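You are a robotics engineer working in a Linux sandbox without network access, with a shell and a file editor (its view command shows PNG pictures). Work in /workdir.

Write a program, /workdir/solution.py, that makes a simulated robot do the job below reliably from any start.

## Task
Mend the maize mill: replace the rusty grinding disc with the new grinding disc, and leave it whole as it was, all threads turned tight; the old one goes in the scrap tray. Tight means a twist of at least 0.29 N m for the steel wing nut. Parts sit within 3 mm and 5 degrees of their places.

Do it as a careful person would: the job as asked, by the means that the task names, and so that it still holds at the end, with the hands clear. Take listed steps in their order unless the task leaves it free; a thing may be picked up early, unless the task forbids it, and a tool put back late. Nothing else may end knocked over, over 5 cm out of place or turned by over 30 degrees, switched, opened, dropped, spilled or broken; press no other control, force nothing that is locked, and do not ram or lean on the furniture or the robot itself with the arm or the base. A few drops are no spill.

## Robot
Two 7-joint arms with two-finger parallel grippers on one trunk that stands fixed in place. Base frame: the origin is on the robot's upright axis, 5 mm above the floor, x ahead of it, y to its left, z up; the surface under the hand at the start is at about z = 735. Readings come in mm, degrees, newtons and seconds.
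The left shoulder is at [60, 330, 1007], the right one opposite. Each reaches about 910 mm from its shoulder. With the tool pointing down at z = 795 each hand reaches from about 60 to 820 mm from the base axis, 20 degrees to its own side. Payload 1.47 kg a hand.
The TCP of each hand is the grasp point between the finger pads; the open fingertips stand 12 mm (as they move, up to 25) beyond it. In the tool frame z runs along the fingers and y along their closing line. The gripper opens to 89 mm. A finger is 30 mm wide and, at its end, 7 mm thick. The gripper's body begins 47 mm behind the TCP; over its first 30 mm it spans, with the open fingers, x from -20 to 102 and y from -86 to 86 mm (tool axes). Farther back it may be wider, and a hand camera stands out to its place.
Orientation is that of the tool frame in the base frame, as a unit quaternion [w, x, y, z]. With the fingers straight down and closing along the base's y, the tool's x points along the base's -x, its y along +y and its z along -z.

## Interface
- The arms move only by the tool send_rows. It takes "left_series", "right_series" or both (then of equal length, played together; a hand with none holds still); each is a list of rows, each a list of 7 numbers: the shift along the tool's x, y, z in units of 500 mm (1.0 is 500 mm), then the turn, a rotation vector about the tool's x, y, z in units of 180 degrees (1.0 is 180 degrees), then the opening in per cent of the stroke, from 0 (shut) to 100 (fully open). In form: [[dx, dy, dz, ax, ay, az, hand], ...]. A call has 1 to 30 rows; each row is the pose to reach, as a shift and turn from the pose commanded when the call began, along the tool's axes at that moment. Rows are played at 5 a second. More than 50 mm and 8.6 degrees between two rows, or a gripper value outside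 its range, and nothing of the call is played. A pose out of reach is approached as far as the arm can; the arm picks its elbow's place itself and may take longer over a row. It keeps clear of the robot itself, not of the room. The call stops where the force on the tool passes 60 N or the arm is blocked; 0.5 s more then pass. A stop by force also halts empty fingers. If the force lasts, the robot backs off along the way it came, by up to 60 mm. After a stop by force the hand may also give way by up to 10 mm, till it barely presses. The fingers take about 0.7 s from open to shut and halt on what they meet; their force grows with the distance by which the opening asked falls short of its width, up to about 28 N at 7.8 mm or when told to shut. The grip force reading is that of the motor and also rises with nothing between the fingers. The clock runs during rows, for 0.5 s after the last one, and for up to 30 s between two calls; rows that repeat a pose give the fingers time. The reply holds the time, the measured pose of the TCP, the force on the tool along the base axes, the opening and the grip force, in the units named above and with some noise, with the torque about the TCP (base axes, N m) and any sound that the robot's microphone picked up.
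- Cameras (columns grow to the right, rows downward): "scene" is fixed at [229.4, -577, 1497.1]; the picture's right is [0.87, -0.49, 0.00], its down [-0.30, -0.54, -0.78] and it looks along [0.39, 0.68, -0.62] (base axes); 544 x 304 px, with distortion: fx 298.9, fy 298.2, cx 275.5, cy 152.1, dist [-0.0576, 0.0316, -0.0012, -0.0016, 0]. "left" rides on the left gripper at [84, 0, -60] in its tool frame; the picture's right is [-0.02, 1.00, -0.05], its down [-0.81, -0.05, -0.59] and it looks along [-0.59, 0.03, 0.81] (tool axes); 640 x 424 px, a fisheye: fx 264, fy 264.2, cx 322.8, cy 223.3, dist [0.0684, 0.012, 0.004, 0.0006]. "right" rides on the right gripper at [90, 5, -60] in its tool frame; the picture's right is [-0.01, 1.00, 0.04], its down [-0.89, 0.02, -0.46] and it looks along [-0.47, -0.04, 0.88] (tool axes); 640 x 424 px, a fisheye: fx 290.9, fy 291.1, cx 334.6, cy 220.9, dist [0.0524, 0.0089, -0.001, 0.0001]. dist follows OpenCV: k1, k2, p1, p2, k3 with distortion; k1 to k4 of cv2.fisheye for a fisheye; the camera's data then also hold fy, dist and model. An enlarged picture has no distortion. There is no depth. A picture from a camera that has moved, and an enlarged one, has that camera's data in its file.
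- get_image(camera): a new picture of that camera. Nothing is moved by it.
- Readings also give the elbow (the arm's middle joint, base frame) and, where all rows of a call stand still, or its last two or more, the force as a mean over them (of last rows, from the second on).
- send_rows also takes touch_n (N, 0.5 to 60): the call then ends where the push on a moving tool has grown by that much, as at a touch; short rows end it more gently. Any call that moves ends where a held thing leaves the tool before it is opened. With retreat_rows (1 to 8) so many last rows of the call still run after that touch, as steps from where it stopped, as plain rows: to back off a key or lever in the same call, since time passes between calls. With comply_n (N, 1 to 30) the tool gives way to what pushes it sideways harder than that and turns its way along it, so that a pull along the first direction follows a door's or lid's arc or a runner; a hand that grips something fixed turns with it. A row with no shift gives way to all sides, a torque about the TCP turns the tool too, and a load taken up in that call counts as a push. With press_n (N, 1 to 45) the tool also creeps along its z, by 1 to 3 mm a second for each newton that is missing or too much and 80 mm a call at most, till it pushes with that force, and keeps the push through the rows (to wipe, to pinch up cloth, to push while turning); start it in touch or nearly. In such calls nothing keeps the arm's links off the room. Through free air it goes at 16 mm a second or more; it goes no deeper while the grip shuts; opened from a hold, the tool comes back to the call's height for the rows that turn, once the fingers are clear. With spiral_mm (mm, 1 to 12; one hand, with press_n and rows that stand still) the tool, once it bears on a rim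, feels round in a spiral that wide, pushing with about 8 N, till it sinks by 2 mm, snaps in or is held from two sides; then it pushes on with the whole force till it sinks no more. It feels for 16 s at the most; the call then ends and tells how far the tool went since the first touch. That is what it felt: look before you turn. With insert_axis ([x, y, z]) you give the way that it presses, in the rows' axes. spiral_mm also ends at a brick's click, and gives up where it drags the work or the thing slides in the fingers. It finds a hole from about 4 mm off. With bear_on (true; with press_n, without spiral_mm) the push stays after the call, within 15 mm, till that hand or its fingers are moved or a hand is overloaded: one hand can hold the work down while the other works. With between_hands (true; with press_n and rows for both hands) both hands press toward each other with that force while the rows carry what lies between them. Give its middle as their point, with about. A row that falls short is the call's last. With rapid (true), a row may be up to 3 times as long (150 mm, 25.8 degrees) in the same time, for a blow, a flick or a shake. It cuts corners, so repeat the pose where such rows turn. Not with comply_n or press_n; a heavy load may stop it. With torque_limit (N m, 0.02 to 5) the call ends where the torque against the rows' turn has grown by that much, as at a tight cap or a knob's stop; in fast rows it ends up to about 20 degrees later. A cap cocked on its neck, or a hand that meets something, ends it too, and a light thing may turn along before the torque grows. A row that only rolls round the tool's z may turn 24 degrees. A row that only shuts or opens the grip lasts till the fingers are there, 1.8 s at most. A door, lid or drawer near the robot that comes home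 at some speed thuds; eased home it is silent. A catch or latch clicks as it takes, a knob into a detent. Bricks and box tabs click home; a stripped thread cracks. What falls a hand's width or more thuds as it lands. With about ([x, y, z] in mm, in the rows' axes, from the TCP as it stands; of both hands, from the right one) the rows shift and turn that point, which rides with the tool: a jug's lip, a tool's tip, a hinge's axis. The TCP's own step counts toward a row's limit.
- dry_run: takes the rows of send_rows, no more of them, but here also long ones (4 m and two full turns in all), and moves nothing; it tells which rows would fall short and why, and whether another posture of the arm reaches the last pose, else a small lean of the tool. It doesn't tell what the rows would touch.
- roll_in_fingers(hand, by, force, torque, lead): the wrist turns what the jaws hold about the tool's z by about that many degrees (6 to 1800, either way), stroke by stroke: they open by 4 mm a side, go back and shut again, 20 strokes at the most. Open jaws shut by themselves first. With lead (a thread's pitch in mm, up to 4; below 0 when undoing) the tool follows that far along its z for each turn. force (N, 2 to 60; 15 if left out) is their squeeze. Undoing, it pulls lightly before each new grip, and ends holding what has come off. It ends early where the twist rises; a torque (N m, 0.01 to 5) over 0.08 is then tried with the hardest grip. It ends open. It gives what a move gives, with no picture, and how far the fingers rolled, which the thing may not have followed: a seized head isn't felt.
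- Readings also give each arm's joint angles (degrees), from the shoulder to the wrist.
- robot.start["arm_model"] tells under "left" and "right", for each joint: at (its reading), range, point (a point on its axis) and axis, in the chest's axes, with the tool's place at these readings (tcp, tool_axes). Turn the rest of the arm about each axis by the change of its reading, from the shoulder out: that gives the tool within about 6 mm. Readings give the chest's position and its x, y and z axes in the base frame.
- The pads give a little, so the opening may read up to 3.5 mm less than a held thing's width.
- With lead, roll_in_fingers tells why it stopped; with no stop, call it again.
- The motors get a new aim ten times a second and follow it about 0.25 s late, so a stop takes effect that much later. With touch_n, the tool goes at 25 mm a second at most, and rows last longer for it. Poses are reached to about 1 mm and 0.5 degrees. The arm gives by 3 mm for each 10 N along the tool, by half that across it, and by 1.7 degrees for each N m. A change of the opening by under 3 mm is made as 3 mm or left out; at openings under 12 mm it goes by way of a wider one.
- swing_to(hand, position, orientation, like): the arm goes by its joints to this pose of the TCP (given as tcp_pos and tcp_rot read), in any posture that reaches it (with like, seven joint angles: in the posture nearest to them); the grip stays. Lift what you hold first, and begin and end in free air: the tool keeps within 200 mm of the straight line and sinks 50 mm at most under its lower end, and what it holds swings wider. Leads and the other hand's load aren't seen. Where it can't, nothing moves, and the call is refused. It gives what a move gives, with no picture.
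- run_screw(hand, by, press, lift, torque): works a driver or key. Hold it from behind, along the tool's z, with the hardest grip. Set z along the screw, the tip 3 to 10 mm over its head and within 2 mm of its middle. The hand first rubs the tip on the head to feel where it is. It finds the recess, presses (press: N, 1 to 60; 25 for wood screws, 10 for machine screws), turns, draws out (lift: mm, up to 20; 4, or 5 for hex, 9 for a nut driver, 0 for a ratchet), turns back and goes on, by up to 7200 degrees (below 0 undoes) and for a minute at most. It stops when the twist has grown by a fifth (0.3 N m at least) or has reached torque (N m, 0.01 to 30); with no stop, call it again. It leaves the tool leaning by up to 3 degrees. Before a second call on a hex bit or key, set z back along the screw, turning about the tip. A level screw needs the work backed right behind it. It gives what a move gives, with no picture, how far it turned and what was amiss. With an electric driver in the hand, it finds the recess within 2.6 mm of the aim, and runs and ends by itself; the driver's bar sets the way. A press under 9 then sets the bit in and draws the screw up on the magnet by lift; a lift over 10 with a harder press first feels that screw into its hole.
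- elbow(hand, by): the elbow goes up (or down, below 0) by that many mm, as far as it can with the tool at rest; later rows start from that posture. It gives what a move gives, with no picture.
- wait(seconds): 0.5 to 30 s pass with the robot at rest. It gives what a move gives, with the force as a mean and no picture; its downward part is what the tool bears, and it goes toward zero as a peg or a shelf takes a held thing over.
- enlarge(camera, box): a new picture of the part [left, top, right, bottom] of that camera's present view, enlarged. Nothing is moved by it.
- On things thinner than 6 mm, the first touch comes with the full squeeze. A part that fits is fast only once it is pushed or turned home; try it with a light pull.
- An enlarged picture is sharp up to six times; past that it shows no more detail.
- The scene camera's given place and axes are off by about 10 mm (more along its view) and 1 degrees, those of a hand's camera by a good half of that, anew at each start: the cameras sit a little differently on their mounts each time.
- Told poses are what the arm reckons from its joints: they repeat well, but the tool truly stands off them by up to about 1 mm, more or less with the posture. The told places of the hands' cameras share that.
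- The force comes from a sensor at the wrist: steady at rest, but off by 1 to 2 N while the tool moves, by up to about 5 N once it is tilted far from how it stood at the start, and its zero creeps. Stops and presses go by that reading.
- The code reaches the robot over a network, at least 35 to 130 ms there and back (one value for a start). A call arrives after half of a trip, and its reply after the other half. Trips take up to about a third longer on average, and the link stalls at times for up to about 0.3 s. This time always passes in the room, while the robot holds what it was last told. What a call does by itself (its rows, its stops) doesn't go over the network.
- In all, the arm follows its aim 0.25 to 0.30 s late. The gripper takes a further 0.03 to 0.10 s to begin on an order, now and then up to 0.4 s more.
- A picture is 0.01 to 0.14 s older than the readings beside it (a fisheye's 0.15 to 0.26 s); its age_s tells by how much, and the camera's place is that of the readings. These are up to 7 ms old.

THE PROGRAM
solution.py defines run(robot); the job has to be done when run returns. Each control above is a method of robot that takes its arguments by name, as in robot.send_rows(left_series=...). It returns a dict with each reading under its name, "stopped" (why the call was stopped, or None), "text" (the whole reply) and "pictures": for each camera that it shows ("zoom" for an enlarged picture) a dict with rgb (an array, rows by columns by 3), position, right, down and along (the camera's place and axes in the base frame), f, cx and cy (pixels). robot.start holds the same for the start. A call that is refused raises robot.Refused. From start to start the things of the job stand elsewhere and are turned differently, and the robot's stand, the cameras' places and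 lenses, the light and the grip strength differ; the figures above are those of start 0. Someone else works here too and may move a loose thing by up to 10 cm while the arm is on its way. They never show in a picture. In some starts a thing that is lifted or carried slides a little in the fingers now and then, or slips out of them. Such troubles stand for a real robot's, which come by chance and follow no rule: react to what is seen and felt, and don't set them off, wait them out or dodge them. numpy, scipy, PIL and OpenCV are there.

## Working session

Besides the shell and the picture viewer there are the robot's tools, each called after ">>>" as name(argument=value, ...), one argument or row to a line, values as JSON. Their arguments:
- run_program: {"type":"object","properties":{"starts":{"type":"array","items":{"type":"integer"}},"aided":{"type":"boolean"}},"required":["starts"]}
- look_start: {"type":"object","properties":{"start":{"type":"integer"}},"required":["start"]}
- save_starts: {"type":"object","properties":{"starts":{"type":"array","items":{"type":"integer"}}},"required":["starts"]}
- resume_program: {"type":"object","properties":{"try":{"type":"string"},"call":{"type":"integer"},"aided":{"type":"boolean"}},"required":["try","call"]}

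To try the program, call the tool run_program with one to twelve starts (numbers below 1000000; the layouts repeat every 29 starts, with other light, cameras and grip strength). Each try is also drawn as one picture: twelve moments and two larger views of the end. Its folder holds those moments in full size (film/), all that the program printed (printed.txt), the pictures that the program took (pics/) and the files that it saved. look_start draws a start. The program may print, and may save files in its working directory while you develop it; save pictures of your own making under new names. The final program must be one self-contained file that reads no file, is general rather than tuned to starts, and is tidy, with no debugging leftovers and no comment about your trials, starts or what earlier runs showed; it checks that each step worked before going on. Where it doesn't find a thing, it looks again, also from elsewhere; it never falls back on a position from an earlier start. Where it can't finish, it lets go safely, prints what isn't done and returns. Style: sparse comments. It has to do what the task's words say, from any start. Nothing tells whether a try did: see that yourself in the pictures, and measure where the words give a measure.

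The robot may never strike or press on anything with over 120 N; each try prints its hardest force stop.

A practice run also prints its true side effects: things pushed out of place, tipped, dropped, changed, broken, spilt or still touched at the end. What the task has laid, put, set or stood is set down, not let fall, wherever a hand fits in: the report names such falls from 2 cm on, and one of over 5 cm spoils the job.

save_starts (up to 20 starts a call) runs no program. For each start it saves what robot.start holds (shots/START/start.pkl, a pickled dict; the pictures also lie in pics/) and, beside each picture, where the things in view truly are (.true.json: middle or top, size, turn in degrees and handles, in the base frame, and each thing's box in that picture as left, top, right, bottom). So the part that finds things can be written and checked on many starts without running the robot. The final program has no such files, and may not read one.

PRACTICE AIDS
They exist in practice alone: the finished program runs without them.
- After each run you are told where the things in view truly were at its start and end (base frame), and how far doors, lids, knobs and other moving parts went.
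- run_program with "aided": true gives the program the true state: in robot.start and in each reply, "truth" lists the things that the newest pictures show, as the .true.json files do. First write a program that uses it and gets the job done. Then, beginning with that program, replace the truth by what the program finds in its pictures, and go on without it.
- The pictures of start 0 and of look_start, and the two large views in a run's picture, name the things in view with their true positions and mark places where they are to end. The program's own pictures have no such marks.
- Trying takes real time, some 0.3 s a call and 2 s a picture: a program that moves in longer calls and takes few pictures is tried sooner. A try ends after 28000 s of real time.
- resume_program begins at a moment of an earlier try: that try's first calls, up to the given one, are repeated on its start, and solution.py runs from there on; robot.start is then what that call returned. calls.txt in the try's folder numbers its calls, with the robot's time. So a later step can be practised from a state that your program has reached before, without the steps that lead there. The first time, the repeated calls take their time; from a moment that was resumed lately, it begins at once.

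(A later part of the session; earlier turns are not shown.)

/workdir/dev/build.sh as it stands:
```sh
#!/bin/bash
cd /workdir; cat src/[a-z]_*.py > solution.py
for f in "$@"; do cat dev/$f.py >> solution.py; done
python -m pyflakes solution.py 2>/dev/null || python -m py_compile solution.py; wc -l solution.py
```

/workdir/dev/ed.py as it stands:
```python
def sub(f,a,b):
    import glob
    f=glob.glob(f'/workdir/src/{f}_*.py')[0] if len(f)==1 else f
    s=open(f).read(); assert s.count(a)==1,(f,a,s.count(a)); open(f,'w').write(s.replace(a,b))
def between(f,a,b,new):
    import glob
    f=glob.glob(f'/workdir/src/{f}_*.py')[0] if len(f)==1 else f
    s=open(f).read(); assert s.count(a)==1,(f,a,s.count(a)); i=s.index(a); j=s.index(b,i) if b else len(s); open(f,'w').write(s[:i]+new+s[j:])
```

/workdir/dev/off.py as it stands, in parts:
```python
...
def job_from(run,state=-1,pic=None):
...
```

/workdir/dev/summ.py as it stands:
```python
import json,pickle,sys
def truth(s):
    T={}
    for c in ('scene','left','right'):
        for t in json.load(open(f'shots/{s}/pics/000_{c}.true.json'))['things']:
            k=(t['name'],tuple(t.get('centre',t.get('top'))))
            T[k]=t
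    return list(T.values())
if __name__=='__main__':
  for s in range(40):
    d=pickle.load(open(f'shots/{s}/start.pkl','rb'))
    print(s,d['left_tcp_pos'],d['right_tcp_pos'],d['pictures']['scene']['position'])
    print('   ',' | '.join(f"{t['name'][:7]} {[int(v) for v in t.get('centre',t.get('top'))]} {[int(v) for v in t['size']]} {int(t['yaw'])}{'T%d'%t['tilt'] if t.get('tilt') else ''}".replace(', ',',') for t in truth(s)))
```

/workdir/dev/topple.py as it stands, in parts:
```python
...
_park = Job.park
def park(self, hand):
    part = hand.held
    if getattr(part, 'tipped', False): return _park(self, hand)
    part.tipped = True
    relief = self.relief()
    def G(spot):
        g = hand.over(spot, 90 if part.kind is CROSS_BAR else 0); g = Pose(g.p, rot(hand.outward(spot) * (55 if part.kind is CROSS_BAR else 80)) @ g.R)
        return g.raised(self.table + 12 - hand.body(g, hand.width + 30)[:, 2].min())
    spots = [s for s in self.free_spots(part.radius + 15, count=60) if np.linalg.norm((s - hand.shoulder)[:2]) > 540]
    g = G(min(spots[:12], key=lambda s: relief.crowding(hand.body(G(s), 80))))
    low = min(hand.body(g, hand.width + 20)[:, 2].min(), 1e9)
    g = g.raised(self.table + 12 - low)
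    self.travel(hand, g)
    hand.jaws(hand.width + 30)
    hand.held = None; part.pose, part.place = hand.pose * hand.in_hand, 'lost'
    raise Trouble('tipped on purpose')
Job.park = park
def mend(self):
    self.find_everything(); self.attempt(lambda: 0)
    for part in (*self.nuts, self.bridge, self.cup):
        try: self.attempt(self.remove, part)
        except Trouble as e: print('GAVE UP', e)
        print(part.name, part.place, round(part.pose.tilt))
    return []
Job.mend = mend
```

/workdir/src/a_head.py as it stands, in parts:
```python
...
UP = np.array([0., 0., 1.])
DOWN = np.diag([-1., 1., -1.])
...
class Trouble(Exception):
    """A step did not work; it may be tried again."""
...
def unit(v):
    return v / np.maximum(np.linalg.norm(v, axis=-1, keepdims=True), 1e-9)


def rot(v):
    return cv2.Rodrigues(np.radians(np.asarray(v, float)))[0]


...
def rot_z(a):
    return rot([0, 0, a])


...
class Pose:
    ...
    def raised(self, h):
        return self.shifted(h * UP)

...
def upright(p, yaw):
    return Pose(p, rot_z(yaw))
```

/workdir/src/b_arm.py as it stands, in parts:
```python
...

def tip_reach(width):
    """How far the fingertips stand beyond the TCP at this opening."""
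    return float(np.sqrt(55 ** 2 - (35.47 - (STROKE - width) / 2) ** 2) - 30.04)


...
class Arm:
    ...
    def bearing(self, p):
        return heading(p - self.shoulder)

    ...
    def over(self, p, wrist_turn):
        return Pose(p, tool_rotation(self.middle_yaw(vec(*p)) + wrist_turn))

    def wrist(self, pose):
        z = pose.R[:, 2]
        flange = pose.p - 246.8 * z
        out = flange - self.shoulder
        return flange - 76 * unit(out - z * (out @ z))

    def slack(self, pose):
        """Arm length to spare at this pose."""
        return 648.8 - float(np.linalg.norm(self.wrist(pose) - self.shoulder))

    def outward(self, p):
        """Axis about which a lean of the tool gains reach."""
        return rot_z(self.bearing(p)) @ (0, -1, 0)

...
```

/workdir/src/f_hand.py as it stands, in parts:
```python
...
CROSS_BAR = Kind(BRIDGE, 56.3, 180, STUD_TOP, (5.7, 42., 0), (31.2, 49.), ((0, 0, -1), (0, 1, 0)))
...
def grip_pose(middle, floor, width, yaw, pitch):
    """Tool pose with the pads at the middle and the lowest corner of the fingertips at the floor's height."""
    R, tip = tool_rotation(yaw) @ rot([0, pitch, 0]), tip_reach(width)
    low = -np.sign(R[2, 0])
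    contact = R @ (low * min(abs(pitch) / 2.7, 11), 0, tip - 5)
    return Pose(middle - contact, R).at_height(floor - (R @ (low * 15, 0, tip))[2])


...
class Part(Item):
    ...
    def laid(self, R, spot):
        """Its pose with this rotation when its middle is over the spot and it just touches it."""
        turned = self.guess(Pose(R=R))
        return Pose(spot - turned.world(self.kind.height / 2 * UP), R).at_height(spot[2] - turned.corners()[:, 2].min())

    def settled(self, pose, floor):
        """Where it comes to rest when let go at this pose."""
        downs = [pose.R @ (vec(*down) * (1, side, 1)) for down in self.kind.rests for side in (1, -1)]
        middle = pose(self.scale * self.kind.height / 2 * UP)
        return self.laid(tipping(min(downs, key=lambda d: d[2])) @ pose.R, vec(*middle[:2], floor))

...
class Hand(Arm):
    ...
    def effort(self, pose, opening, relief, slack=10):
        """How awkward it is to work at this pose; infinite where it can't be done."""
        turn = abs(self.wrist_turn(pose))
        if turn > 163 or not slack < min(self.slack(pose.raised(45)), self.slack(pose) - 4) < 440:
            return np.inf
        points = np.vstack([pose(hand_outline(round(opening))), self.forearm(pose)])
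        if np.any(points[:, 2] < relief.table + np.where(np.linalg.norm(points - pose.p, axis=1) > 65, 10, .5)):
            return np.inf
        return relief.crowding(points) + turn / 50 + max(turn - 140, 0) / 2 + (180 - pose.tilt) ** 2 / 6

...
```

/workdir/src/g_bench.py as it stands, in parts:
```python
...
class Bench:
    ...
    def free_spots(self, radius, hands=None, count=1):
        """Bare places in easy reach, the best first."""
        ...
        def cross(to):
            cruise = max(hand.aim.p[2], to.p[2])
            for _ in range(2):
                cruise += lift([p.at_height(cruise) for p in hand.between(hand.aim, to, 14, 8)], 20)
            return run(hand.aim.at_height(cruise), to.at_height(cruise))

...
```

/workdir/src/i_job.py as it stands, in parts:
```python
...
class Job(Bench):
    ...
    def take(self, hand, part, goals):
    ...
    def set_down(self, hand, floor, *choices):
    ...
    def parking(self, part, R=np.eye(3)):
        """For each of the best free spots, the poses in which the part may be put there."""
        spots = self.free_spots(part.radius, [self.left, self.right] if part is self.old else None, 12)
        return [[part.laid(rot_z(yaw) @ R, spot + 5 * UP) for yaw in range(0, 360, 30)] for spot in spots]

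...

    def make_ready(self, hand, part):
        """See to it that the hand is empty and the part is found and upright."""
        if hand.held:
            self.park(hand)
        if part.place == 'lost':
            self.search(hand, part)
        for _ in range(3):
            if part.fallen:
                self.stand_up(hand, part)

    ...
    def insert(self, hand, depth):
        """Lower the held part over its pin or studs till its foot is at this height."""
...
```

>>> run_program(
  starts=[105,109,112],
  aided=true,
)

```text
start 105: the program ran to its end; ended at 212 s after 117 calls; force stops 0; side effects: cm nut0 is still touched; picture: runs/012_start105/film.png
truly, at the start (base frame, mm): new grinding disc middle [501.0, 160.0, 752.0], turned -131.0 degrees; brass thrust cup middle [637.0, 152.0, 880.0], turned -94.0 degrees; mill bridge middle [637.0, 152.0, 905.0], turned -94.0 degrees; steel wing nut middle [571.0, 157.0, 911.0], turned -10.0 degrees; steel wing nut middle [703.0, 147.0, 911.0], turned 149.0 degrees; rusty grinding disc middle [637.0, 152.0, 861.0], turned -94.0 degrees; scrap top [492.0, -101.0, 745.0], turned -99.0 degrees; tin of peaches middle [513.0, 374.0, 800.0], turned -86.0 degrees
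truly, at the end (base frame, mm): new grinding disc middle [501.0, 160.0, 752.0], turned -131.0 degrees; brass thrust cup middle [637.0, 152.0, 880.0], turned -94.0 degrees; mill bridge middle [637.0, 152.0, 905.0], turned -94.0 degrees; steel wing nut middle [557.0, 667.0, 828.0], turned 125.0 degrees; steel wing nut middle [703.0, 147.0, 911.0], turned 149.0 degrees; rusty grinding disc middle [637.0, 152.0, 861.0], turned -94.0 degrees; scrap top [492.0, -101.0, 745.0], turned -99.0 degrees; toilet roll middle [631.0, 496.0, 789.0], turned -99.0 degrees; tin of peaches middle [513.0, 374.0, 800.0], turned -86.0 degrees; leaflet middle [855.0, 441.0, 872.0], turned -108.0 degrees
Trying again: the left hand could not get to its place.
Trying again: the near wing nut cannot be put in place as it is held.
Trying again: the near wing nut cannot be put in place as it is held.
Trying again: the near wing nut cannot be put in place as it is held.
Trying again: the near wing nut cannot be put in place as it is held.
GAVE UP the near wing nut cannot be put in place as it is held
near wing nut hand 1
Trying again: the near wing nut cannot be put in place as it is held.
Trying again: the near wing nut cannot be put in place as it is held.
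Trying again: the near wing nut cannot be put in place as it is held.
Trying again: the near wing nut cannot be put in place as it is held.
Trying again: the near wing nut cannot be put in place as it is held.
GAVE UP the near wing nut cannot be put in place as it is held
far wing nut mill 0
Trying again: the near wing nut cannot be put in place as it is held.
Trying again: the near wing nut cannot be put in place as it is held.
Trying again: the near wing nut cannot be put in place as it is held.
Trying again: the near wing nut cannot be put in place as it is held.
Trying again: the near wing nut cannot be put in place as it is held.
GAVE UP the near wing nut cannot be put in place as it is held
bridge mill 0
Trying again: the near wing nut cannot be put in place as it is held.
Trying again: the near wing nut cannot be put in place as it is held.
Trying again: the near wing nut cannot be put in place as it is held.
Trying again: the near wing nut cannot be put in place as it is held.
Trying again: the near wing nut cannot be put in place as it is held.
GAVE UP the near wing nut cannot be put in place as it is held
brass cup mill 0
Trying again: the near wing nut cannot be put in place as it is held.
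Trying again: the near wing nut cannot be put in place as it is held.
Trying again: the near wing nut cannot be put in place as it is held.
Trying again: the near wing nut cannot be put in place as it is held.
Trying again: the near wing nut cannot be put in place as it is held.
Not done: take the left hand away.

start 109: the program ran to its end; ended at 229 s after 120 calls; force stops 0; side effects: cm nut0 is still touched; picture: runs/012_start109/film.png
truly, at the start (base frame, mm): new grinding disc middle [386.0, 69.0, 743.0], turned -63.0 degrees; brass thrust cup middle [601.0, 144.0, 865.0], turned -92.0 degrees; mill bridge middle [601.0, 144.0, 889.0], turned -92.0 degrees; steel wing nut middle [538.0, 147.0, 893.0], turned -92.0 degrees; steel wing nut middle [663.0, 142.0, 893.0], turned 86.0 degrees; rusty grinding disc middle [601.0, 144.0, 847.0], turned -92.0 degrees; scrap top [686.0, -114.0, 737.0], turned -52.0 degrees; toilet roll middle [567.0, 455.0, 780.0], turned -32.0 degrees
truly, at the end (base frame, mm): new grinding disc middle [386.0, 69.0, 743.0], turned -63.0 degrees; brass thrust cup middle [601.0, 144.0, 865.0], turned -92.0 degrees; mill bridge middle [601.0, 144.0, 889.0], turned -92.0 degrees; steel wing nut middle [481.0, -139.0, 817.0], turned -142.0 degrees; steel wing nut middle [663.0, 142.0, 893.0], turned 86.0 degrees; rusty grinding disc middle [601.0, 144.0, 847.0], turned -92.0 degrees; scrap top [686.0, -114.0, 737.0], turned -52.0 degrees; scrap tray middle [686.0, -114.0, 746.0], turned -52.0 degrees
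Trying again: the left hand could not get to its place.
Trying again: the near wing nut cannot be put in place as it is held.
Trying again: the near wing nut cannot be put in place as it is held.
Trying again: the near wing nut cannot be put in place as it is held.
Trying again: the near wing nut cannot be put in place as it is held.
GAVE UP the near wing nut cannot be put in place as it is held
near wing nut hand 1
Trying again: the near wing nut cannot be put in place as it is held.
Trying again: the near wing nut cannot be put in place as it is held.
Trying again: the near wing nut cannot be put in place as it is held.
Trying again: the near wing nut cannot be put in place as it is held.
Trying again: the near wing nut cannot be put in place as it is held.
GAVE UP the near wing nut cannot be put in place as it is held
far wing nut mill 0
Trying again: the near wing nut cannot be put in place as it is held.
Trying again: the near wing nut cannot be put in place as it is held.
Trying again: the near wing nut cannot be put in place as it is held.
Trying again: the near wing nut cannot be put in place as it is held.
Trying again: the near wing nut cannot be put in place as it is held.
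GAVE UP the near wing nut cannot be put in place as it is held
bridge mill 0
Trying again: the near wing nut cannot be put in place as it is held.
Trying again: the near wing nut cannot be put in place as it is held.
Trying again: the near wing nut cannot be put in place as it is held.
Trying again: the near wing nut cannot be put in place as it is held.
Trying again: the near wing nut cannot be put in place as it is held.
GAVE UP the near wing nut cannot be put in place as it is held
brass cup mill 0
Trying again: the near wing nut cannot be put in place as it is held.
Trying again: the near wing nut cannot be put in place as it is held.
Trying again: the near wing nut cannot be put in place as it is held.
Trying again: the near wing nut cannot be put in place as it is held.
Trying again: the near wing nut cannot be put in place as it is held.
Not done: take the left hand away.

start 112: the program ran to its end; ended at 247 s after 134 calls; force stops 0; side effects: cm nut0 is still touched; picture: runs/012_start112/film.png
truly, at the start (base frame, mm): new grinding disc middle [542.0, 269.0, 758.0], turned 147.0 degrees; brass thrust cup middle [633.0, 49.0, 885.0], turned -92.0 degrees; mill bridge middle [633.0, 49.0, 910.0], turned -92.0 degrees; steel wing nut middle [568.0, 52.0, 914.0], turned -92.0 degrees; steel wing nut middle [699.0, 47.0, 916.0], turned -142.0 degrees; rusty grinding disc middle [633.0, 49.0, 866.0], turned -92.0 degrees; scrap top [577.0, -204.0, 752.0], turned -105.0 degrees
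truly, at the end (base frame, mm): new grinding disc middle [542.0, 269.0, 758.0], turned 147.0 degrees; brass thrust cup middle [633.0, 49.0, 885.0], turned -92.0 degrees; mill bridge middle [633.0, 49.0, 910.0], turned -92.0 degrees; steel wing nut middle [447.0, -108.0, 838.0], turned -138.0 degrees; steel wing nut middle [699.0, 47.0, 916.0], turned -142.0 degrees; rusty grinding disc middle [633.0, 49.0, 866.0], turned -92.0 degrees; scrap top [577.0, -204.0, 752.0], turned -105.0 degrees; scrap tray middle [577.0, -204.0, 762.0], turned -105.0 degrees; tin of peaches middle [424.0, -473.0, 807.0], turned 19.0 degrees
Trying again: the left hand could not get to its place.
Trying again: the near wing nut cannot be put in place as it is held.
Trying again: the near wing nut cannot be put in place as it is held.
Trying again: the near wing nut cannot be put in place as it is held.
Trying again: the near wing nut cannot be put in place as it is held.
GAVE UP the near wing nut cannot be put in place as it is held
near wing nut hand 0
Trying again: the near wing nut cannot be put in place as it is held.
Trying again: the near wing nut cannot be put in place as it is held.
Trying again: the near wing nut cannot be put in place as it is held.
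Trying again: the near wing nut cannot be put in place as it is held.
Trying again: the near wing nut cannot be put in place as it is held.
GAVE UP the near wing nut cannot be put in place as it is held
far wing nut mill 0
Trying again: the near wing nut cannot be put in place as it is held.
Trying again: the near wing nut cannot be put in place as it is held.
Trying again: the near wing nut cannot be put in place as it is held.
Trying again: the near wing nut cannot be put in place as it is held.
Trying again: the near wing nut cannot be put in place as it is held.
GAVE UP the near wing nut cannot be put in place as it is held
bridge mill 0
Trying again: the near wing nut cannot be put in place as it is held.
Trying again: the near wing nut cannot be put in place as it is held.
Trying again: the near wing nut cannot be put in place as it is held.
Trying again: the near wing nut cannot be put in place as it is held.
Trying again: the near wing nut cannot be put in place as it is held.
GAVE UP the near wing nut cannot be put in place as it is held
brass cup mill 0
Trying again: the near wing nut cannot be put in place as it is held.
Trying again: the near wing nut cannot be put in place as it is held.
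Trying again: the near wing nut cannot be put in place as it is held.
Trying again: the near wing nut cannot be put in place as it is held.
Trying again: the near wing nut cannot be put in place as it is held.
Not done: take the left hand away.
```

```bash
cd /workdir && for s in 105 109 112; do grep -m2 -B1 'out of reach,' runs/012_start$s/log.txt | sed 's/  */ /g; s/, /,/g; s/f \[.*q \[/q [/' | cut -c1-330; done; grep -h '= seen.*new disc' runs/012*/log.txt | cut -c1-140
```

```text
 201.8 106 . send l 27 [468.1,-123.4,956.2] w 38.7 q [117,28,-70,130,175,41,-150] 
 203.2 107 . send l 7 [467.8,-123.9,929.0] w 38.7 q [128,70,-80,132,175,47,-107] left hand out of reach,approached as far as the arm can: row 2 (row 2: joint 5 at its end (1 is at the shoulder); short by 29.0 mm and 0.0 degrees) / 
 204.0 108 . send l 1 [468.1,-123.5,943.1] w 38.7 q [129,69,-82,132,172,46,-106] 
 205.4 109 . elbo l 0 {'by': 148} [468.0,-123.6,943.5] w 38.7 q [120,37,-73,131,175,43,-140] left hand out of reach,approached as far as the arm can: row 1
  91.7  54  = seen True new disc score 0.79 [500.5 160.6 740.1] y50.2 t0.0 TRUE d [-0.5  0.6 -0.9] y-131.0 t0
  91.7  54  = seen True new disc score 0.74 [384.9  69.6 731.1] y26.9 t0.0 TRUE d [-1.1  0.6 -1.9] y-63.0 t0
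  88.2  52  = seen True new disc score 0.69 [541.  268.3 747.3] y56.9 t0.0 TRUE d [-1.  -0.7 -0.7] y147.0 t0
```

```bash
cd /workdir && python - <<'E'
import sys; sys.path.insert(0,'dev')
from ed import *
sub('b','''        return 648.8 - float(np.linalg.norm(self.wrist(pose) - self.shoulder))
''','''        return UPPER_ARM + FOREARM - float(np.linalg.norm(self.wrist(pose) - self.shoulder))

    def cramped(self, pose):
        """The wrist would be close to the shoulder, or bent backward."""
        line = self.wrist(pose) - self.shoulder
        length, side = np.linalg.norm(line), unit(np.cross(UP, line))
        cosine = min(1, (length ** 2 + FOREARM ** 2 - UPPER_ARM ** 2) / (2 * length * FOREARM))
        along = rot(side * (np.degrees(np.arccos(cosine)) + 13)) @ unit(line)
        return length < 220 or np.cross(along, pose.R[:, 2]) @ side < .1
''')
sub('b','''def tip_reach(width):''','''UPPER_ARM, FOREARM = 297.7, 351.1


def tip_reach(width):''')
sub('f','''        if turn > 163 or not slack < min(self.slack(pose.raised(45)), self.slack(pose) - 4) < 440:''','''        if turn > 163 or min(self.slack(pose.raised(45)), self.slack(pose) - 4) < slack or self.cramped(pose):''')
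between('i','    def park(self','    def make_ready(','''    def park(self, hand):
        """Set the held part down: upright if that can be done, else on another face, else as it hangs."""
        part = hand.held
        hanging = Pose(R=DOWN) * hand.in_hand
        ways = np.eye(3), part.settled(hanging, self.table).R, hanging.R
        self.set_down(hand, self.table, *(goals for R in ways for goals in self.parking(part, R)))

    def stand_up(self, hand, part):
        """Lay a fallen part where there is room, take it there from aslant and set it down a quarter turn on."""
        if not part.kind.fallen_grip:
            raise Trouble(f'the {part.name} lies upside down')
        relief = self.relief(part)

        def effort(place):
            return sum(hand.effort(grip_pose(place.p, self.table + 2, part.width, place.yaw + 180, pitch),
                                   part.width + 18, relief) for pitch in (-28, 0, 50))

        place = min((upright(spot, hand.bearing(spot) + a) for spot in self.free_spots(part.radius, count=20)
                     for a in (-120, -90, 90, 120)), key=effort)
        level = rot_z(-part.pose.yaw) @ part.pose.R
        across = place.R @ rot_z(-90 if level[1, 2] > 0 else 90) @ level
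        for R, height in ((across, 5), (rot(place.R @ (0, -78, 0)) @ across, 9)):
            goals = [part.laid(R, place.p + height * UP)]
            self.take(hand, part, goals)
            self.set_down(hand, self.table, goals)

''')
sub('dev/topple.py','''g = hand.over(spot, 90 if part.kind is CROSS_BAR else 0); g = Pose(g.p, rot(hand.outward(spot) * (55 if part.kind is CROSS_BAR else 80)) @ g.R)''',
'''g = hand.over(spot, a + (0 if part.kind is not CROSS_BAR else -90 * np.sign(a))); g = Pose(g.p, rot(rot_z(a) @ hand.outward(spot) * (55 if part.kind is CROSS_BAR else 76)) @ g.R)''')
sub('dev/topple.py','def G(spot):','def G(spot, a):')
between('dev/topple.py','    spots = [','    low = ','''    g = min((G(s, a) for s in self.free_spots(part.radius + 10, count=14) for a in (-115, 115)), key=lambda g: hand.effort(g, hand.width, relief))
''')
sub('dev/topple.py',"except Trouble as e: print('GAVE UP', e)","except Trouble as e: return [str(e)]")
from off import *
j=job_from('012_start105',0); h=j.left
for r in (340,400,500,600,700,780):
    g=h.over([60+r,330,765],0); print(r,[p for p in range(0,60,5) if not h.cramped(Pose(g.p,rot(h.outward(g.p)*p)@g.R))][-1:], [a for a in (60,90,120) if not h.cramped(Pose(g.p,rot(rot_z(a)@h.outward(g.p)*50)@g.R))])
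E
dev/build.sh log topple
```

```text
1769 solution.pyTraceback (most recent call last):
  File "<stdin>", line 53, in <module>
  File "/workdir/dev/off.py", line 7, in job_from
    j=Job(types.SimpleNamespace(start=s0['start'],Refused=Exception))
  File "/workdir/src/g_bench.py", line 9, in __init__
    self.left, self.right = Hand(robot, 'left'), Hand(robot, 'right')
                            ~~~~^^^^^^^^^^^^^^^
  File "/workdir/src/f_hand.py", line 88, in __init__
    super().__init__(robot, side)
    ~~~~~~~~~~~~~~~~^^^^^^^^^^^^^
  File "/workdir/src/b_arm.py", line 42, in __init__
    self.shoulder = vec(*robot.start['arm_model'][side]['point'][0]) + robot.start['chest position']
                         ~~~~~~~~~~~^^^^^^^^^^^^^
TypeError: 'NoneType' object is not subscriptable
```

>>> run_program(
  starts=[109,112],
  aided=true,
)

```text
start 109: the program ran to its end; ended at 1045 s after 539 calls; force stops 0; side effects: none; picture: runs/013_start109/film.png
truly, at the start (base frame, mm): new grinding disc middle [386.0, 69.0, 743.0], turned -63.0 degrees; brass thrust cup middle [601.0, 144.0, 865.0], turned -92.0 degrees; mill bridge middle [601.0, 144.0, 889.0], turned -92.0 degrees; steel wing nut middle [538.0, 147.0, 893.0], turned -92.0 degrees; steel wing nut middle [663.0, 142.0, 893.0], turned 86.0 degrees; rusty grinding disc middle [601.0, 144.0, 847.0], turned -92.0 degrees; scrap top [686.0, -114.0, 737.0], turned -52.0 degrees; toilet roll middle [567.0, 455.0, 780.0], turned -32.0 degrees
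truly, at the end (base frame, mm): new grinding disc middle [386.0, 69.0, 743.0], turned -63.0 degrees; mill bridge middle [393.0, 221.0, 760.0], turned -125.0 degrees; steel wing nut middle [399.0, -19.0, 742.0], turned -16.0 degrees; steel wing nut middle [425.0, -170.0, 742.0], turned -63.0 degrees; rusty grinding disc middle [601.0, 144.0, 847.0], turned -92.0 degrees; scrap top [686.0, -114.0, 737.0], turned -52.0 degrees; toilet roll middle [567.0, 455.0, 780.0], turned -32.0 degrees
Trying again: tipped on purpose.
near wing nut table 0
Trying again: tipped on purpose.
Trying again: the left hand could not get to its place.
far wing nut table 0
Trying again: tipped on purpose.
bridge table 0
Trying again: tipped on purpose.
Trying again: the left hand could not get to its place.
Trying again: the brass cup slipped out of the fingers.
Trying again: the brass cup was not found.
Trying again: the brass cup was not found.
Not done: the brass cup was not found.

start 112: the program ran to its end; ended at 904 s after 454 calls; force stops 0; side effects: none; picture: runs/013_start112/film.png
truly, at the start (base frame, mm): new grinding disc middle [542.0, 269.0, 758.0], turned 147.0 degrees; brass thrust cup middle [633.0, 49.0, 885.0], turned -92.0 degrees; mill bridge middle [633.0, 49.0, 910.0], turned -92.0 degrees; steel wing nut middle [568.0, 52.0, 914.0], turned -92.0 degrees; steel wing nut middle [699.0, 47.0, 916.0], turned -142.0 degrees; rusty grinding disc middle [633.0, 49.0, 866.0], turned -92.0 degrees; scrap top [577.0, -204.0, 752.0], turned -105.0 degrees
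truly, at the end (base frame, mm): new grinding disc middle [542.0, 269.0, 758.0], turned 147.0 degrees; brass thrust cup middle [633.0, 49.0, 885.0], turned -92.0 degrees; mill bridge middle [633.0, 49.0, 910.0], turned -92.0 degrees; steel wing nut middle [411.0, 123.0, 757.0], turned -6.0 degrees; steel wing nut middle [924.0, -76.0, 757.0], turned -175.0 degrees; rusty grinding disc middle [633.0, 49.0, 866.0], turned -92.0 degrees; scrap top [577.0, -204.0, 752.0], turned -105.0 degrees
Trying again: tipped on purpose.
near wing nut table 0
Trying again: the far wing nut slipped out of the fingers.
Trying again: the far wing nut slipped out of the fingers.
Trying again: the far wing nut was not found.
Trying again: the far wing nut was not found.
Trying again: the left hand could not get to its place.
Trying again: the left hand could not get to its place.
Trying again: the left hand could not get to its place.
Trying again: the left hand could not get to its place.
Trying again: the left hand could not get to its place.
Trying again: the left hand could not get to its place.
Not done: the left hand could not get to its place.
```

```bash
cd /workdir && echo 109; grep 'TROUBLE\|= seen True\|> stand_up\|= grip\|out of reach,\|left the tool' runs/013_start109/log.txt | sed 's/  */ /g; s/, /,/g; s/f \[.*q \[/q [/; s/np.float64//; s/approached as far as the arm can//' | uniq | awk '$1>190' | cut -c1-190 | head -44; echo 112;  t=$(grep -m1 'far wing nut slipped' runs/013_start112/log.txt | awk '{print $1}'); dev/L 013_start112 $(echo $t-12|bc) $(echo $t+1|bc) 200 | uniq | head -12
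```

```text
109
 204.1 109 TROUBLE tipped on purpose
 235.8 122 = seen True near wing nut score 0.73 [398.8 -19.8 733. ] y-15.8 t0.0 TRUE d [-0.2 -0.8 -0. ] y-16.0 t0
 242.9 125 = seen True far wing nut score 0.72 [664. 141.7 884. ] y86.3 t0.0 TRUE d [ 1. -0.3 -0. ] y86.0 t0
 259.1 135 = seen True far wing nut score 0.72 [663.8 141.5 884.4] y146.6 t0.0 TRUE d [ 0.8 -0.5 0.4] y146.0 t0
 340.0 173 TROUBLE tipped on purpose
 373.3 186 = seen True far wing nut score 0.76 [378.2 -92.3 742.3] y149.3 t101.6 TRUE d [ 5.2 6.7 16.3] y-31.0 t102
 373.3 186 > stand_up left far wing nut
 373.3 186 = grip ((419.2917320037435),0)
 380.7 189 = seen True far wing nut score 0.77 [377.7 -91.9 742. ] y149.5 t103.2 TRUE d [ 4.7 7.1 16. ] y-31.0 t102
 398.6 202 = seen True far wing nut score 0.76 [ 357.1 -217. 741.7] y116.9 t103.3 TRUE d [ 8.1 4. 15.7] y-63.0 t102
 398.6 202 = grip ((206.91733321112144),49)
 407.7 203 . send l 30 [340.9,-224.4,806.3] w 53.1 q [53,58,40,74,-76,93,129] left hand out of reach,: row 30 (row 30: the arm would meet the other arm; short by 0.0 mm and 6.0 degrees) / 
 408.5 204 . send l 1 [340.6,-224.6,807.1] w 53.1 q [53,58,40,74,-76,93,129] left hand out of reach,: row 1 (row 1: the arm would meet the other arm; short by 14.0 mm and 0.0 degrees) / 
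 409.5 205 . elbo l 0 {'by': 26} [340.7,-224.5,807.0] w 53.1 q [53,58,40,74,-76,93,129] left hand out of reach,: row 1
 410.5 206 . send l 4 [340.7,-224.5,807.0] w 53.1 q [53,58,40,74,-76,93,129] left hand out of reach,: row 2 (row 2: the arm would meet the other arm; short by 1.0 mm and 6.0 degrees) / 
 411.9 207 . send l 1 [340.7,-224.6,807.0] w 57.3 q [53,58,40,74,-76,93,129] left hand out of reach,: row 1 (row 1: the arm would meet the other arm; short by 15.0 mm and 0.0 degrees) / 
 412.8 208 . elbo l 0 {'by': 26} [340.7,-224.5,807.0] w 57.3 q [53,58,40,74,-76,93,129] left hand out of reach,: row 1
 413.9 209 . send l 4 [340.7,-224.5,807.0] w 57.3 q [53,58,40,74,-76,93,129] left hand out of reach,: row 2 (row 2: the arm would meet the other arm; short by 1.0 mm and 6.0 degrees) / 
 414.7 210 . send l 1 [340.7,-224.5,807.0] w 57.3 q [53,58,40,74,-76,93,129] left hand out of reach,: row 1 (row 1: the arm would meet the other arm; short by 15.0 mm and 0.0 degrees) / 
 415.6 211 . elbo l 0 {'by': 26} [340.7,-224.6,807.0] w 57.3 q [53,58,40,74,-76,93,129] left hand out of reach,: row 1
 415.6 211 TROUBLE the left hand could not get to its place
 415.6 211 > stand_up left far wing nut
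 415.6 211 = grip ((206.91733321112144),0)
 421.3 215 = seen True far wing nut score 0.77 [ 357.4 -217. 741.8] y117.3 t102.0 TRUE d [ 8.4 4. 15.8] y-63.0 t102
 438.8 228 = seen True far wing nut score 0.76 [ 428.5 -170.7 741.4] y125.2 t102.1 TRUE d [ 7.5 5.3 15.4] y-55.0 t102
 438.8 228 = grip ((215.15760958317173),42)
 443.6 231 = seen True far wing nut score 0.78 [ 428.2 -170.7 741.4] y125.1 t102.3 TRUE d [ 7.2 5.3 15.4] y-55.0 t102
 461.9 244 = seen True far wing nut score 0.81 [ 425.1 -170.5 733. ] y117.4 t0.0 TRUE d [ 0.1 -0.5 -0. ] y-63.0 t0
 461.9 244 = grip ((178.10165282208962),0)
 468.5 247 = seen True bridge score 0.75 [600.5 143.6 862.6] y-1.9 t0.0 TRUE d [-0.5 -0.4 -0.4] y-92.0 t0
 483.7 256 TROUBLE tipped on purpose
 515.1 271 = seen True bridge score 0.66 [393.3 221.3 732.8] y-35.0 t0.0 TRUE d [ 0.3 0.3 -0.2] y-125.0 t0
 515.1 271 = grip (np.int64(180),0)
 522.5 274 = seen True brass cup score 0.81 [600.5 143.8 857.1] y-1.9 t0.0 TRUE d [-0.5 -0.2 0.1] y-92.0 t0
 536.6 282 TROUBLE tipped on purpose
 569.3 295 = seen True brass cup score 0.79 [ 374.5 -110.9 749.5] y0.0 t180.0 TRUE d [-0.5 -0.9 16.5] y-56.0 t180
 569.3 295 > stand_up left brass cup
 569.3 295 = grip ((90.0),0)
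 574.9 298 = seen True brass cup score 0.78 [ 374.3 -110.4 748.6] y-0.0 t179.6 TRUE d [-0.7 -0.4 15.6] y-56.0 t180
 593.3 312 = seen True brass cup score 0.79 [ 346.7 -221.4 748.7] y-62.7 t179.5 TRUE d [-0.3 -0.4 15.7] y-118.0 t180
 593.3 312 = grip ((207.262955809394),49)
 601.2 313 . send l 30 [340.5,-224.3,805.9] w 35.8 q [57,56,33,74,-70,89,128] left hand out of reach,: row 30 (row 30: the arm would meet the other arm; short by 0.0 mm and 6.0 degrees) / 
 602.0 314 . send l 1 [340.4,-224.6,806.9] w 35.8 q [57,56,33,74,-70,89,128] left hand out of reach,: row 1 (row 1: the arm would meet the other arm; short by 14.0 mm and 0.0 degrees) / 
 604.0 316 . send l 5 [340.4,-224.6,806.9] w 35.8 q [57,56,33,74,-70,89,128] left hand out of reach,: row 2 (row 2: the arm would meet the other arm; short by 0.0 mm and 3.0 degrees) / 
112bash: bc: command not found
bash: bc: command not found
```

```bash
cd /workdir && f() { grep 'TROUBLE\|= seen\|> stand_up\|= grip\|= held\|left the tool\|NEWPLACE' runs/$1/log.txt | sed 's/  */ /g; s/, /,/g; s/f \[.*q \[/q [/; s/np.float64//; s/approached as far as the arm can//' | uniq | awk -v a=$2 -v b=$3 '$1>a && $1<b' | cut -c1-170 | head -$4; }; f 013_start109 610 800 16; echo; f 013_start112 290 600 22
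```

```text
 614.6 325 = seen True brass cup score 0.81 [ 347.5 -221.7 749. ] y-62.9 t179.3 TRUE d [ 0.5 -0.7 16. ] y-118.0 t180
 620.7 330 = held brass cup score 0.81 in_hand [-0.53 -0.06 11.05] axis [-0.93 0.16] yaw 90.2 [ 346.9 -222.3 773.2] y-62.8 t179.1 TRUE d [-1.1 -0.3 15.2] y-118.0 t180
 623.6 333 = held brass cup score 0.81 in_hand [-0.54 -0.02 11.05] axis [-0.93 0.09] yaw 90.2 [ 340.7 -152.6 795. ] y-60.0 t179.6 TRUE d [-0.3 -0.6 16. ] y-115.0 t179
 630.5 338 = seen True brass cup score 0.80 [ 340.3 -151.9 749.1] y-59.5 t179.4 TRUE d [ 0.3 0.1 16.1] y-115.0 t180
 630.5 338 = grip ((30.482074829846823),49)
 641.5 343 = seen True brass cup score 0.86 [ 340.3 -152.1 749.4] y-59.5 t179.2 TRUE d [ 0.3 -0.1 16.4] y-115.0 t180
 650.0 350 = held brass cup score 0.80 in_hand [-5.61 0.18 16.74] axis [-41.91 -0.11] yaw -90.0 [ 339.5 -152.8 772. ] y-59.5 t178.3 TRUE d [-0.5 -0.8 14. ] y-115.0 t180
 654.5 353 = held brass cup score 0.81 in_hand [-4.42 0.04 15.39] axis [-42.42 -0.11] yaw -90.0 [ 331.7 -157.4 796.2] y-59.9 t100.8 TRUE d [-7.3 -3.4 17.2] y-73.0 t100
 661.0 358 = seen True brass cup score 0.82 [ 334.4 -162.8 743.1] y-59.8 t90.4 TRUE d [-6.6 -3.8 12.1] y120.0 t90
 661.0 358 > stand_up left brass cup
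 661.0 358 = grip ((30.220014396011315),0)
 665.5 361 = seen True brass cup score 0.82 [ 334.1 -163.2 743.2] y-59.8 t91.0 TRUE d [-6.9 -4.2 12.2] y120.0 t90
 672.4 366 = held brass cup score 0.82 in_hand [ 7.73 -0.09 16.23] axis [-57.28 0.37] yaw -90.4 [ 334.2 -162.7 767.1] y-59.8 t90.9 TRUE d [-5.8 -3.7 12.1] y120.0 t90
 675.8 367 . send l 30 [374.2,94.0,832.6] w 0.0 q [30,-1,6,144,0,37,-23] / stopped in row 14 (left hand): the held thing left the tool; the commanded pose is now the meas
 675.8 367 TROUBLE the brass cup slipped out of the fingers
 681.7 368 NEWPLACE brass thrust cup [176. 20. 649.] -> [227. -2. 57.] tilt 88

 305.8 159 = seen True far wing nut score 0.75 [698.4 46.8 907. ] y97.7 t0.0 TRUE d [-0.6 -0.2 1. ] y-83.0 t0
 467.2 229 = held far wing nut score 0.77 in_hand [-0.91 0.33 33.13] axis [ 2.08 -1.78] yaw -89.3 [698.9 47.4 911.1] y95.9 t1.2 TRUE d [-0.1 0.4 0.1] y-84.0 t0
 469.3 230 . send l 24 [684.9,46.1,1048.9] w 0.0 q [42,46,-37,43,20,86,27] / stopped in row 5 (left hand): the held thing left the tool; the commanded pose is now the mea
 469.3 230 TROUBLE the far wing nut slipped out of the fingers
 479.2 234 = seen True far wing nut score 0.69 [697.9 46.9 910.8] y-87.6 t0.7 TRUE d [-1.1 -0.1 -0.2] y-87.0 t0
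 479.2 234 = seen None far wing nut score 0.69 [697.9 46.9 910.8] y-87.6 t0.7 TRUE d [-1.1 -0.1 -0.2] y-87.0 t0
 488.7 238 = seen True far wing nut score 0.78 [698.4 46.4 910.8] y-86.8 t0.7 TRUE d [-0.6 -0.6 -0.2] y-87.0 t0
 507.6 251 = seen True far wing nut score 0.80 [699.1 47. 912. ] y-27.4 t0.0 TRUE d [0.1 0. 1. ] y-27.0 t0
 543.7 270 = held far wing nut score 0.80 in_hand [ 1.49 0.65 33.15] axis [-2.03 -3.35] yaw 90.3 [698.5 47.4 911.6] y-173.7 t0.5 TRUE d [-0.5 0.4 -0.4] y-174.0 t0
 546.0 271 . send l 15 [657.5,69.6,989.3] w 0.0 q [38,38,-23,62,11,79,-51] / heard: thud / stopped in row 5 (left hand): the held thing left the tool; the commanded pose 
 546.0 271 TROUBLE the far wing nut slipped out of the fingers
 552.8 274 = seen False far wing nut score 0.27 [659. 68.9 956.1] y-159.5 t1.5 TRUE d [248. -54.1 208.1] y-6.0 t0
 579.5 287 = seen False far wing nut score 0.24 [659. 68.9 956.1] y-159.5 t1.5 TRUE d [248. -54.1 208.1] y-6.0 t0
 590.1 291 = seen False far wing nut score 0.00 [659. 68.9 956.1] y-159.5 t1.5 TRUE d [248. -54.1 208.1] y-6.0 t0
 597.8 294 = seen False far wing nut score 0.25 [659. 68.9 956.1] y-159.5 t1.5 TRUE d [248. -54.1 208.1] y-6.0 t0
```

```bash
cd /workdir && grep '= mill' runs/013_start112/log.txt | cut -c1-90; dev/L 013_start112 452 469.4 260 | uniq | grep -v TROUB | head -14; dev/L 013_start112 536 546.1 260 | uniq | grep -v TROUB| head -8; dev/L 013_start109 665.5 672.5 200 | head -8
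```

```text
  88.5  52 = mill [632.6  49.5 747.8] y-2.1 t0.0 s 0.9588 table 747.9 mounts [ 2.7  -1.32 
 452.8 220 . l 1 [698.1,48.7,942.7] w 40.1 f [0.7,0.3,0.9] m [-0.06,0.11,-0.02] q [25,50,-5,46,6,80,-152] 
 456.0 221 . l 13 {'torque_limit': 0.14} [697.2,46.9,943.0] w 40.1 f [0.2,2.8,0.3] m [0.03,0.09,-0.03] q [34,52,-21,45,14,81,-64] 
 457.5 222 . l 4 [697.3,46.9,943.0] w 40.1 f [-0.1,2.5,-3.0] m [0.04,0.03,-0.01] q [34,52,-21,45,14,81,-64] 
 458.3 223 . l 1 [697.3,46.9,943.0] w 40.1 f [-1.0,3.2,0.4] m [0.02,0.07,-0.01] q [34,52,-21,45,14,81,-64] 
 459.8 224 . l 3 [698.5,48.3,943.4] w 54.0 f [0.6,0.3,0.6] m [-0.02,0.09,-0.02] q [31,52,-19,45,17,81,-66] 
 461.1 225 . l 1 [698.0,47.9,943.6] w 40.3 f [-0.2,0.5,0.9] m [-0.05,0.05,-0.01] q [31,51,-19,46,17,81,-66] 
 464.3 226 . l 13 {'torque_limit': 0.14} [697.8,46.9,943.9] w 40.3 f [4.0,-0.9,2.7] m [0.0,0.11,-0.04] q [39,54,-35,45,25,82,22] 
 465.8 227 . l 4 [697.9,46.9,943.9] w 40.3 f [4.5,-1.2,-0.8] m [-0.03,-0.02,-0.02] q [39,54,-35,44,25,83,22] 
 467.2 228 . l 4 [698.1,46.8,944.1] w 40.3 f [9.7,-3.0,-17.6] m [-0.08,-0.09,0.0] q [38,56,-34,41,25,85,22] 
 467.2 228 > inspect 
 467.2 229 = held far wing nut score 0.77 in_hand [-0.91 0.33 33.13] axis [ 2.08 -1.78] yaw -89.3 [698.9 47.4 911.1] y95.9 t1.2 TRUE d [-0.1 0.4 0.1] y-84.0 t0
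 467.2 229 > travel left [404. 32. 794.6]
 469.3 230 . l 24 [684.9,46.1,1048.9] w 0.0 f [0.4,-1.3,0.5] m [0.1,0.13,-0.02] q [42,46,-37,43,20,86,27] / stopped in row 5 (left hand): the held thing left the tool; 
 469.3 230 > remove far wing nut
 537.5 266 . l 1 [699.2,48.7,944.1] w 40.1 f [3.7,0.1,1.4] m [-0.03,0.1,-0.04] q [24,50,-2,46,5,80,-152] 
 540.8 267 . l 13 {'torque_limit': 0.14} [697.0,48.0,944.3] w 40.1 f [-2.1,4.0,3.3] m [0.09,0.17,-0.02] q [33,52,-20,45,13,81,-64] 
 542.2 268 . l 4 [697.0,48.0,944.3] w 40.1 f [-1.8,3.9,-0.1] m [0.02,0.07,-0.03] q [33,52,-20,45,13,81,-64] 
 543.7 269 . l 4 [697.2,47.9,944.5] w 40.1 f [0.2,2.9,-20.6] m [0.08,-0.16,0.02] q [32,53,-19,43,12,83,-63] 
 543.7 269 > inspect 
 543.7 270 = held far wing nut score 0.80 in_hand [ 1.49 0.65 33.15] axis [-2.03 -3.35] yaw 90.3 [698.5 47.4 911.6] y-173.7 t0.5 TRUE d [-0.5 0.4 -0.4] y-174.0 t0
 543.7 270 > park left
 543.7 270 > set_down left 747.9 
 665.5 360 . l 3 [341.9,-158.3,797.4] w 40.0 f [0.0,0.2,0.1] m [-0.04,-0.02,0.02] q [42,31,19,105,-14,45,-80] 
 665.5 360 > observe left brass cup
 665.5 361 = seen True brass cup score 0.82 [ 334.1 -163.2 743.2] y-59.8 t91.0 TRUE d [-6.9 -4.2 12.2] y120.0 t90
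 667.7 362 . l 3 [341.7,-159.5,782.9] w 40.0 f [0.0,0.3,0.1] m [-0.05,0.0,0.02] q [43,33,18,105,-14,43,-79] 
 669.5 363 . l 6 {'touch_n': 5} [341.5,-158.8,758.4] w 40.0 f [0.0,0.2,0.1] m [-0.03,-0.01,0.01] q [44,36,17,105,-16,41,-78] 
 670.6 364 . l 1 [341.5,-158.9,758.7] w 21.8 f [0.2,0.0,0.6] m [-0.01,0.01,0.01] q [43,36,17,105,-16,41,-79] 
 672.4 365 . l 6 [340.8,-158.5,783.2] w 21.8 f [0.1,0.7,-0.8] m [-0.08,0.0,0.01] q [43,33,19,105,-15,43,-79] 
 672.4 365 > inspect 
```

```bash
cd /workdir && grep -n 'TROUBLE the left' runs/013_start112/log.txt | awk '{print $2}' | uniq | tr '\n' ' '; echo; grep '= seen True' runs/013_start112/log.txt | tail -1 | cut -c1-150; t=$(grep -m1 'out of reach,' runs/013_start112/log.txt | awk '{print $1}'); grep -v ' pic ' runs/013_start112/log.txt | awk '$1>790' | grep -m9 -B2 'out of reach,' | sed 's/  */ /g; s/, /,/g; s/w [0-9.]* f \[.*q \[/q [/; s/approached as far as the arm can//; s/left hand out of reach//' | cut -c1-190 | head -24; tail -4 runs/013_start112/log.txt | cut -c1-100
```

```text
830.0 835.9 844.3 853.2 860.9 866.5 874.8 881.4 888.3 
 507.6 251    = seen True far wing nut score 0.80 [699.1  47.  912. ] y-27.4 t0.0 TRUE d [0.1 0.  1. ] y-27.0 t0
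 817.4 387 > identify left far wing nut 
 817.4 387 > travel left [ 927.2 -76.9 1036.2] 88.7
 823.5 388 . send l 25 [794.9,-124.9,1041.7] q [31,67,0,22,1,43,-52] ,: row 17 (row 17: the arm is stretched; short by 17.0 mm and 3.0 degrees) / 
 824.5 389 . send l 1 [793.5,-123.9,1048.1] q [31,65,0,24,1,43,-52] ,: row 1 (row 1: the arm is stretched; short by 8.0 mm and 0.0 degrees) / 
 826.6 390 . send l 13 [853.3,-103.1,1061.2] q [27,73,6,24,-2,11,-66] ,: row 7 (row 7: the arm is stretched; short by 15.0 mm and 6.0 degrees) / 
 827.6 391 . send l 1 [852.1,-101.5,1075.7] q [27,72,5,24,-1,13,-67] 
 828.9 392 . send l 19 [851.8,-100.5,1083.1] q [26,77,12,24,0,-5,-75] ,: row 3 (row 3: the arm is stretched; short by 4.0 mm and 8.0 degrees) / 
--
 830.0 393 > identify left far wing nut 
 830.0 393 > travel left [ 877.9 -145.5 892.1] 88.7
 831.0 394 . send l 30 [850.2,-101.3,1097.6] q [26,75,11,24,0,-5,-74] ,: row 1 (row 1: the arm is stretched; short by 1.0 mm and 7.0 degrees) / 
 832.1 395 . send l 1 [849.0,-100.7,1113.8] q [27,74,10,25,0,-4,-73] 
 833.1 396 . send l 30 [849.1,-100.7,1113.1] q [27,74,10,25,0,-4,-73] ,: row 1 (row 1: the arm is stretched; short by 1.0 mm and 8.0 degrees) / 
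 834.0 397 . send l 1 [848.3,-99.9,1127.0] q [27,74,9,22,0,-1,-72] 
 834.9 398 . send l 30 [848.2,-99.4,1127.8] q [27,74,10,22,-1,-2,-72] ,: row 1 (row 1: the arm is stretched; short by 1.0 mm and 7.0 degrees) / 
--
 835.9 399 > on_guide left far wing nut
 835.9 399 > travel left [ 697.8 47.1 1002.3] 88.7
 836.9 400 . send l 30 [846.7,-98.9,1142.4] q [27,73,8,21,1,0,-73] ,: row 1 (row 1: the arm is stretched; short by 2.0 mm and 7.0 degrees) / 
 837.8 401 . send l 1 [845.1,-98.2,1156.3] q [27,71,8,22,0,0,-72] 
 838.8 402 . send l 30 [844.7,-98.2,1157.2] q [27,71,8,22,0,0,-72] ,: row 1 (row 1: the arm is stretched; short by 2.0 mm and 7.0 degrees) / 
 901.5 452 > travel right [ 380. -420. 1130.]
 902.7 453  . send r 3  [379.8, -419.9, 1129.6] w 88.8 f [0.2, -0.7, 0.2] m [0.11, 0.03, 0.02] q [-1
 903.8 454  . send r 2  [379.8, -419.9, 1129.6] w 88.8 f [0.3, -0.6, 0.3] m [0.09, 0.05, 0.02] q [-1
 903.8 454 END
```

```bash
cd /workdir && python - <<'E'
import sys; sys.path.insert(0,'dev')
from summ import truth
import numpy as np
o=[]
for s in range(40):
    T=truth(s)
    nd=[t for t in T if 'new' in t['name']][0]; c=nd['centre']; tr=[t['top'] for t in T if t['name']=='scrap'][0]
    o.append('%d:(%d,%d)L%d t%d tray R%d'%(s,c[0],c[1],np.hypot(c[0]-60,c[1]-330),nd['tilt'],np.hypot(tr[0]-60,tr[1]+330)))
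print(' | '.join(o[:32]))
E
```

```text
0:(625,311)L565 t0 tray R586 | 1:(534,101)L526 t0 tray R469 | 2:(464,495)L436 t0 tray R672 | 3:(737,180)L693 t0 tray R552 | 4:(485,67)L499 t0 tray R658 | 5:(580,335)L520 t0 tray R663 | 6:(394,127)L390 t0 tray R596 | 7:(644,220)L594 t0 tray R612 | 8:(805,92)L782 t0 tray R704 | 9:(425,153)L405 t0 tray R566 | 10:(448,241)L398 t0 tray R598 | 11:(457,132)L443 t0 tray R652 | 12:(517,254)L463 t0 tray R525 | 13:(593,332)L533 t0 tray R554 | 14:(479,101)L477 t0 tray R577 | 15:(479,153)L454 t0 tray R693 | 16:(781,27)L782 t0 tray R559 | 17:(460,32)L498 t0 tray R475 | 18:(501,160)L472 t0 tray R488 | 19:(639,356)L579 t0 tray R650 | 20:(483,413)L431 t0 tray R657 | 21:(551,257)L496 t0 tray R486 | 22:(386,69)L417 t0 tray R662 | 23:(420,267)L365 t0 tray R503 | 24:(501,194)L461 t0 tray R420 | 25:(542,269)L485 t0 tray R532 | 26:(495,218)L449 t0 tray R592 | 27:(478,125)L465 t0 tray R449 | 28:(472,-119)L609 t0 tray R474 | 29:(625,311)L565 t0 tray R586 | 30:(534,101)L526 t0 tray R469 | 31:(463,496)L435 t0 tray R672
```

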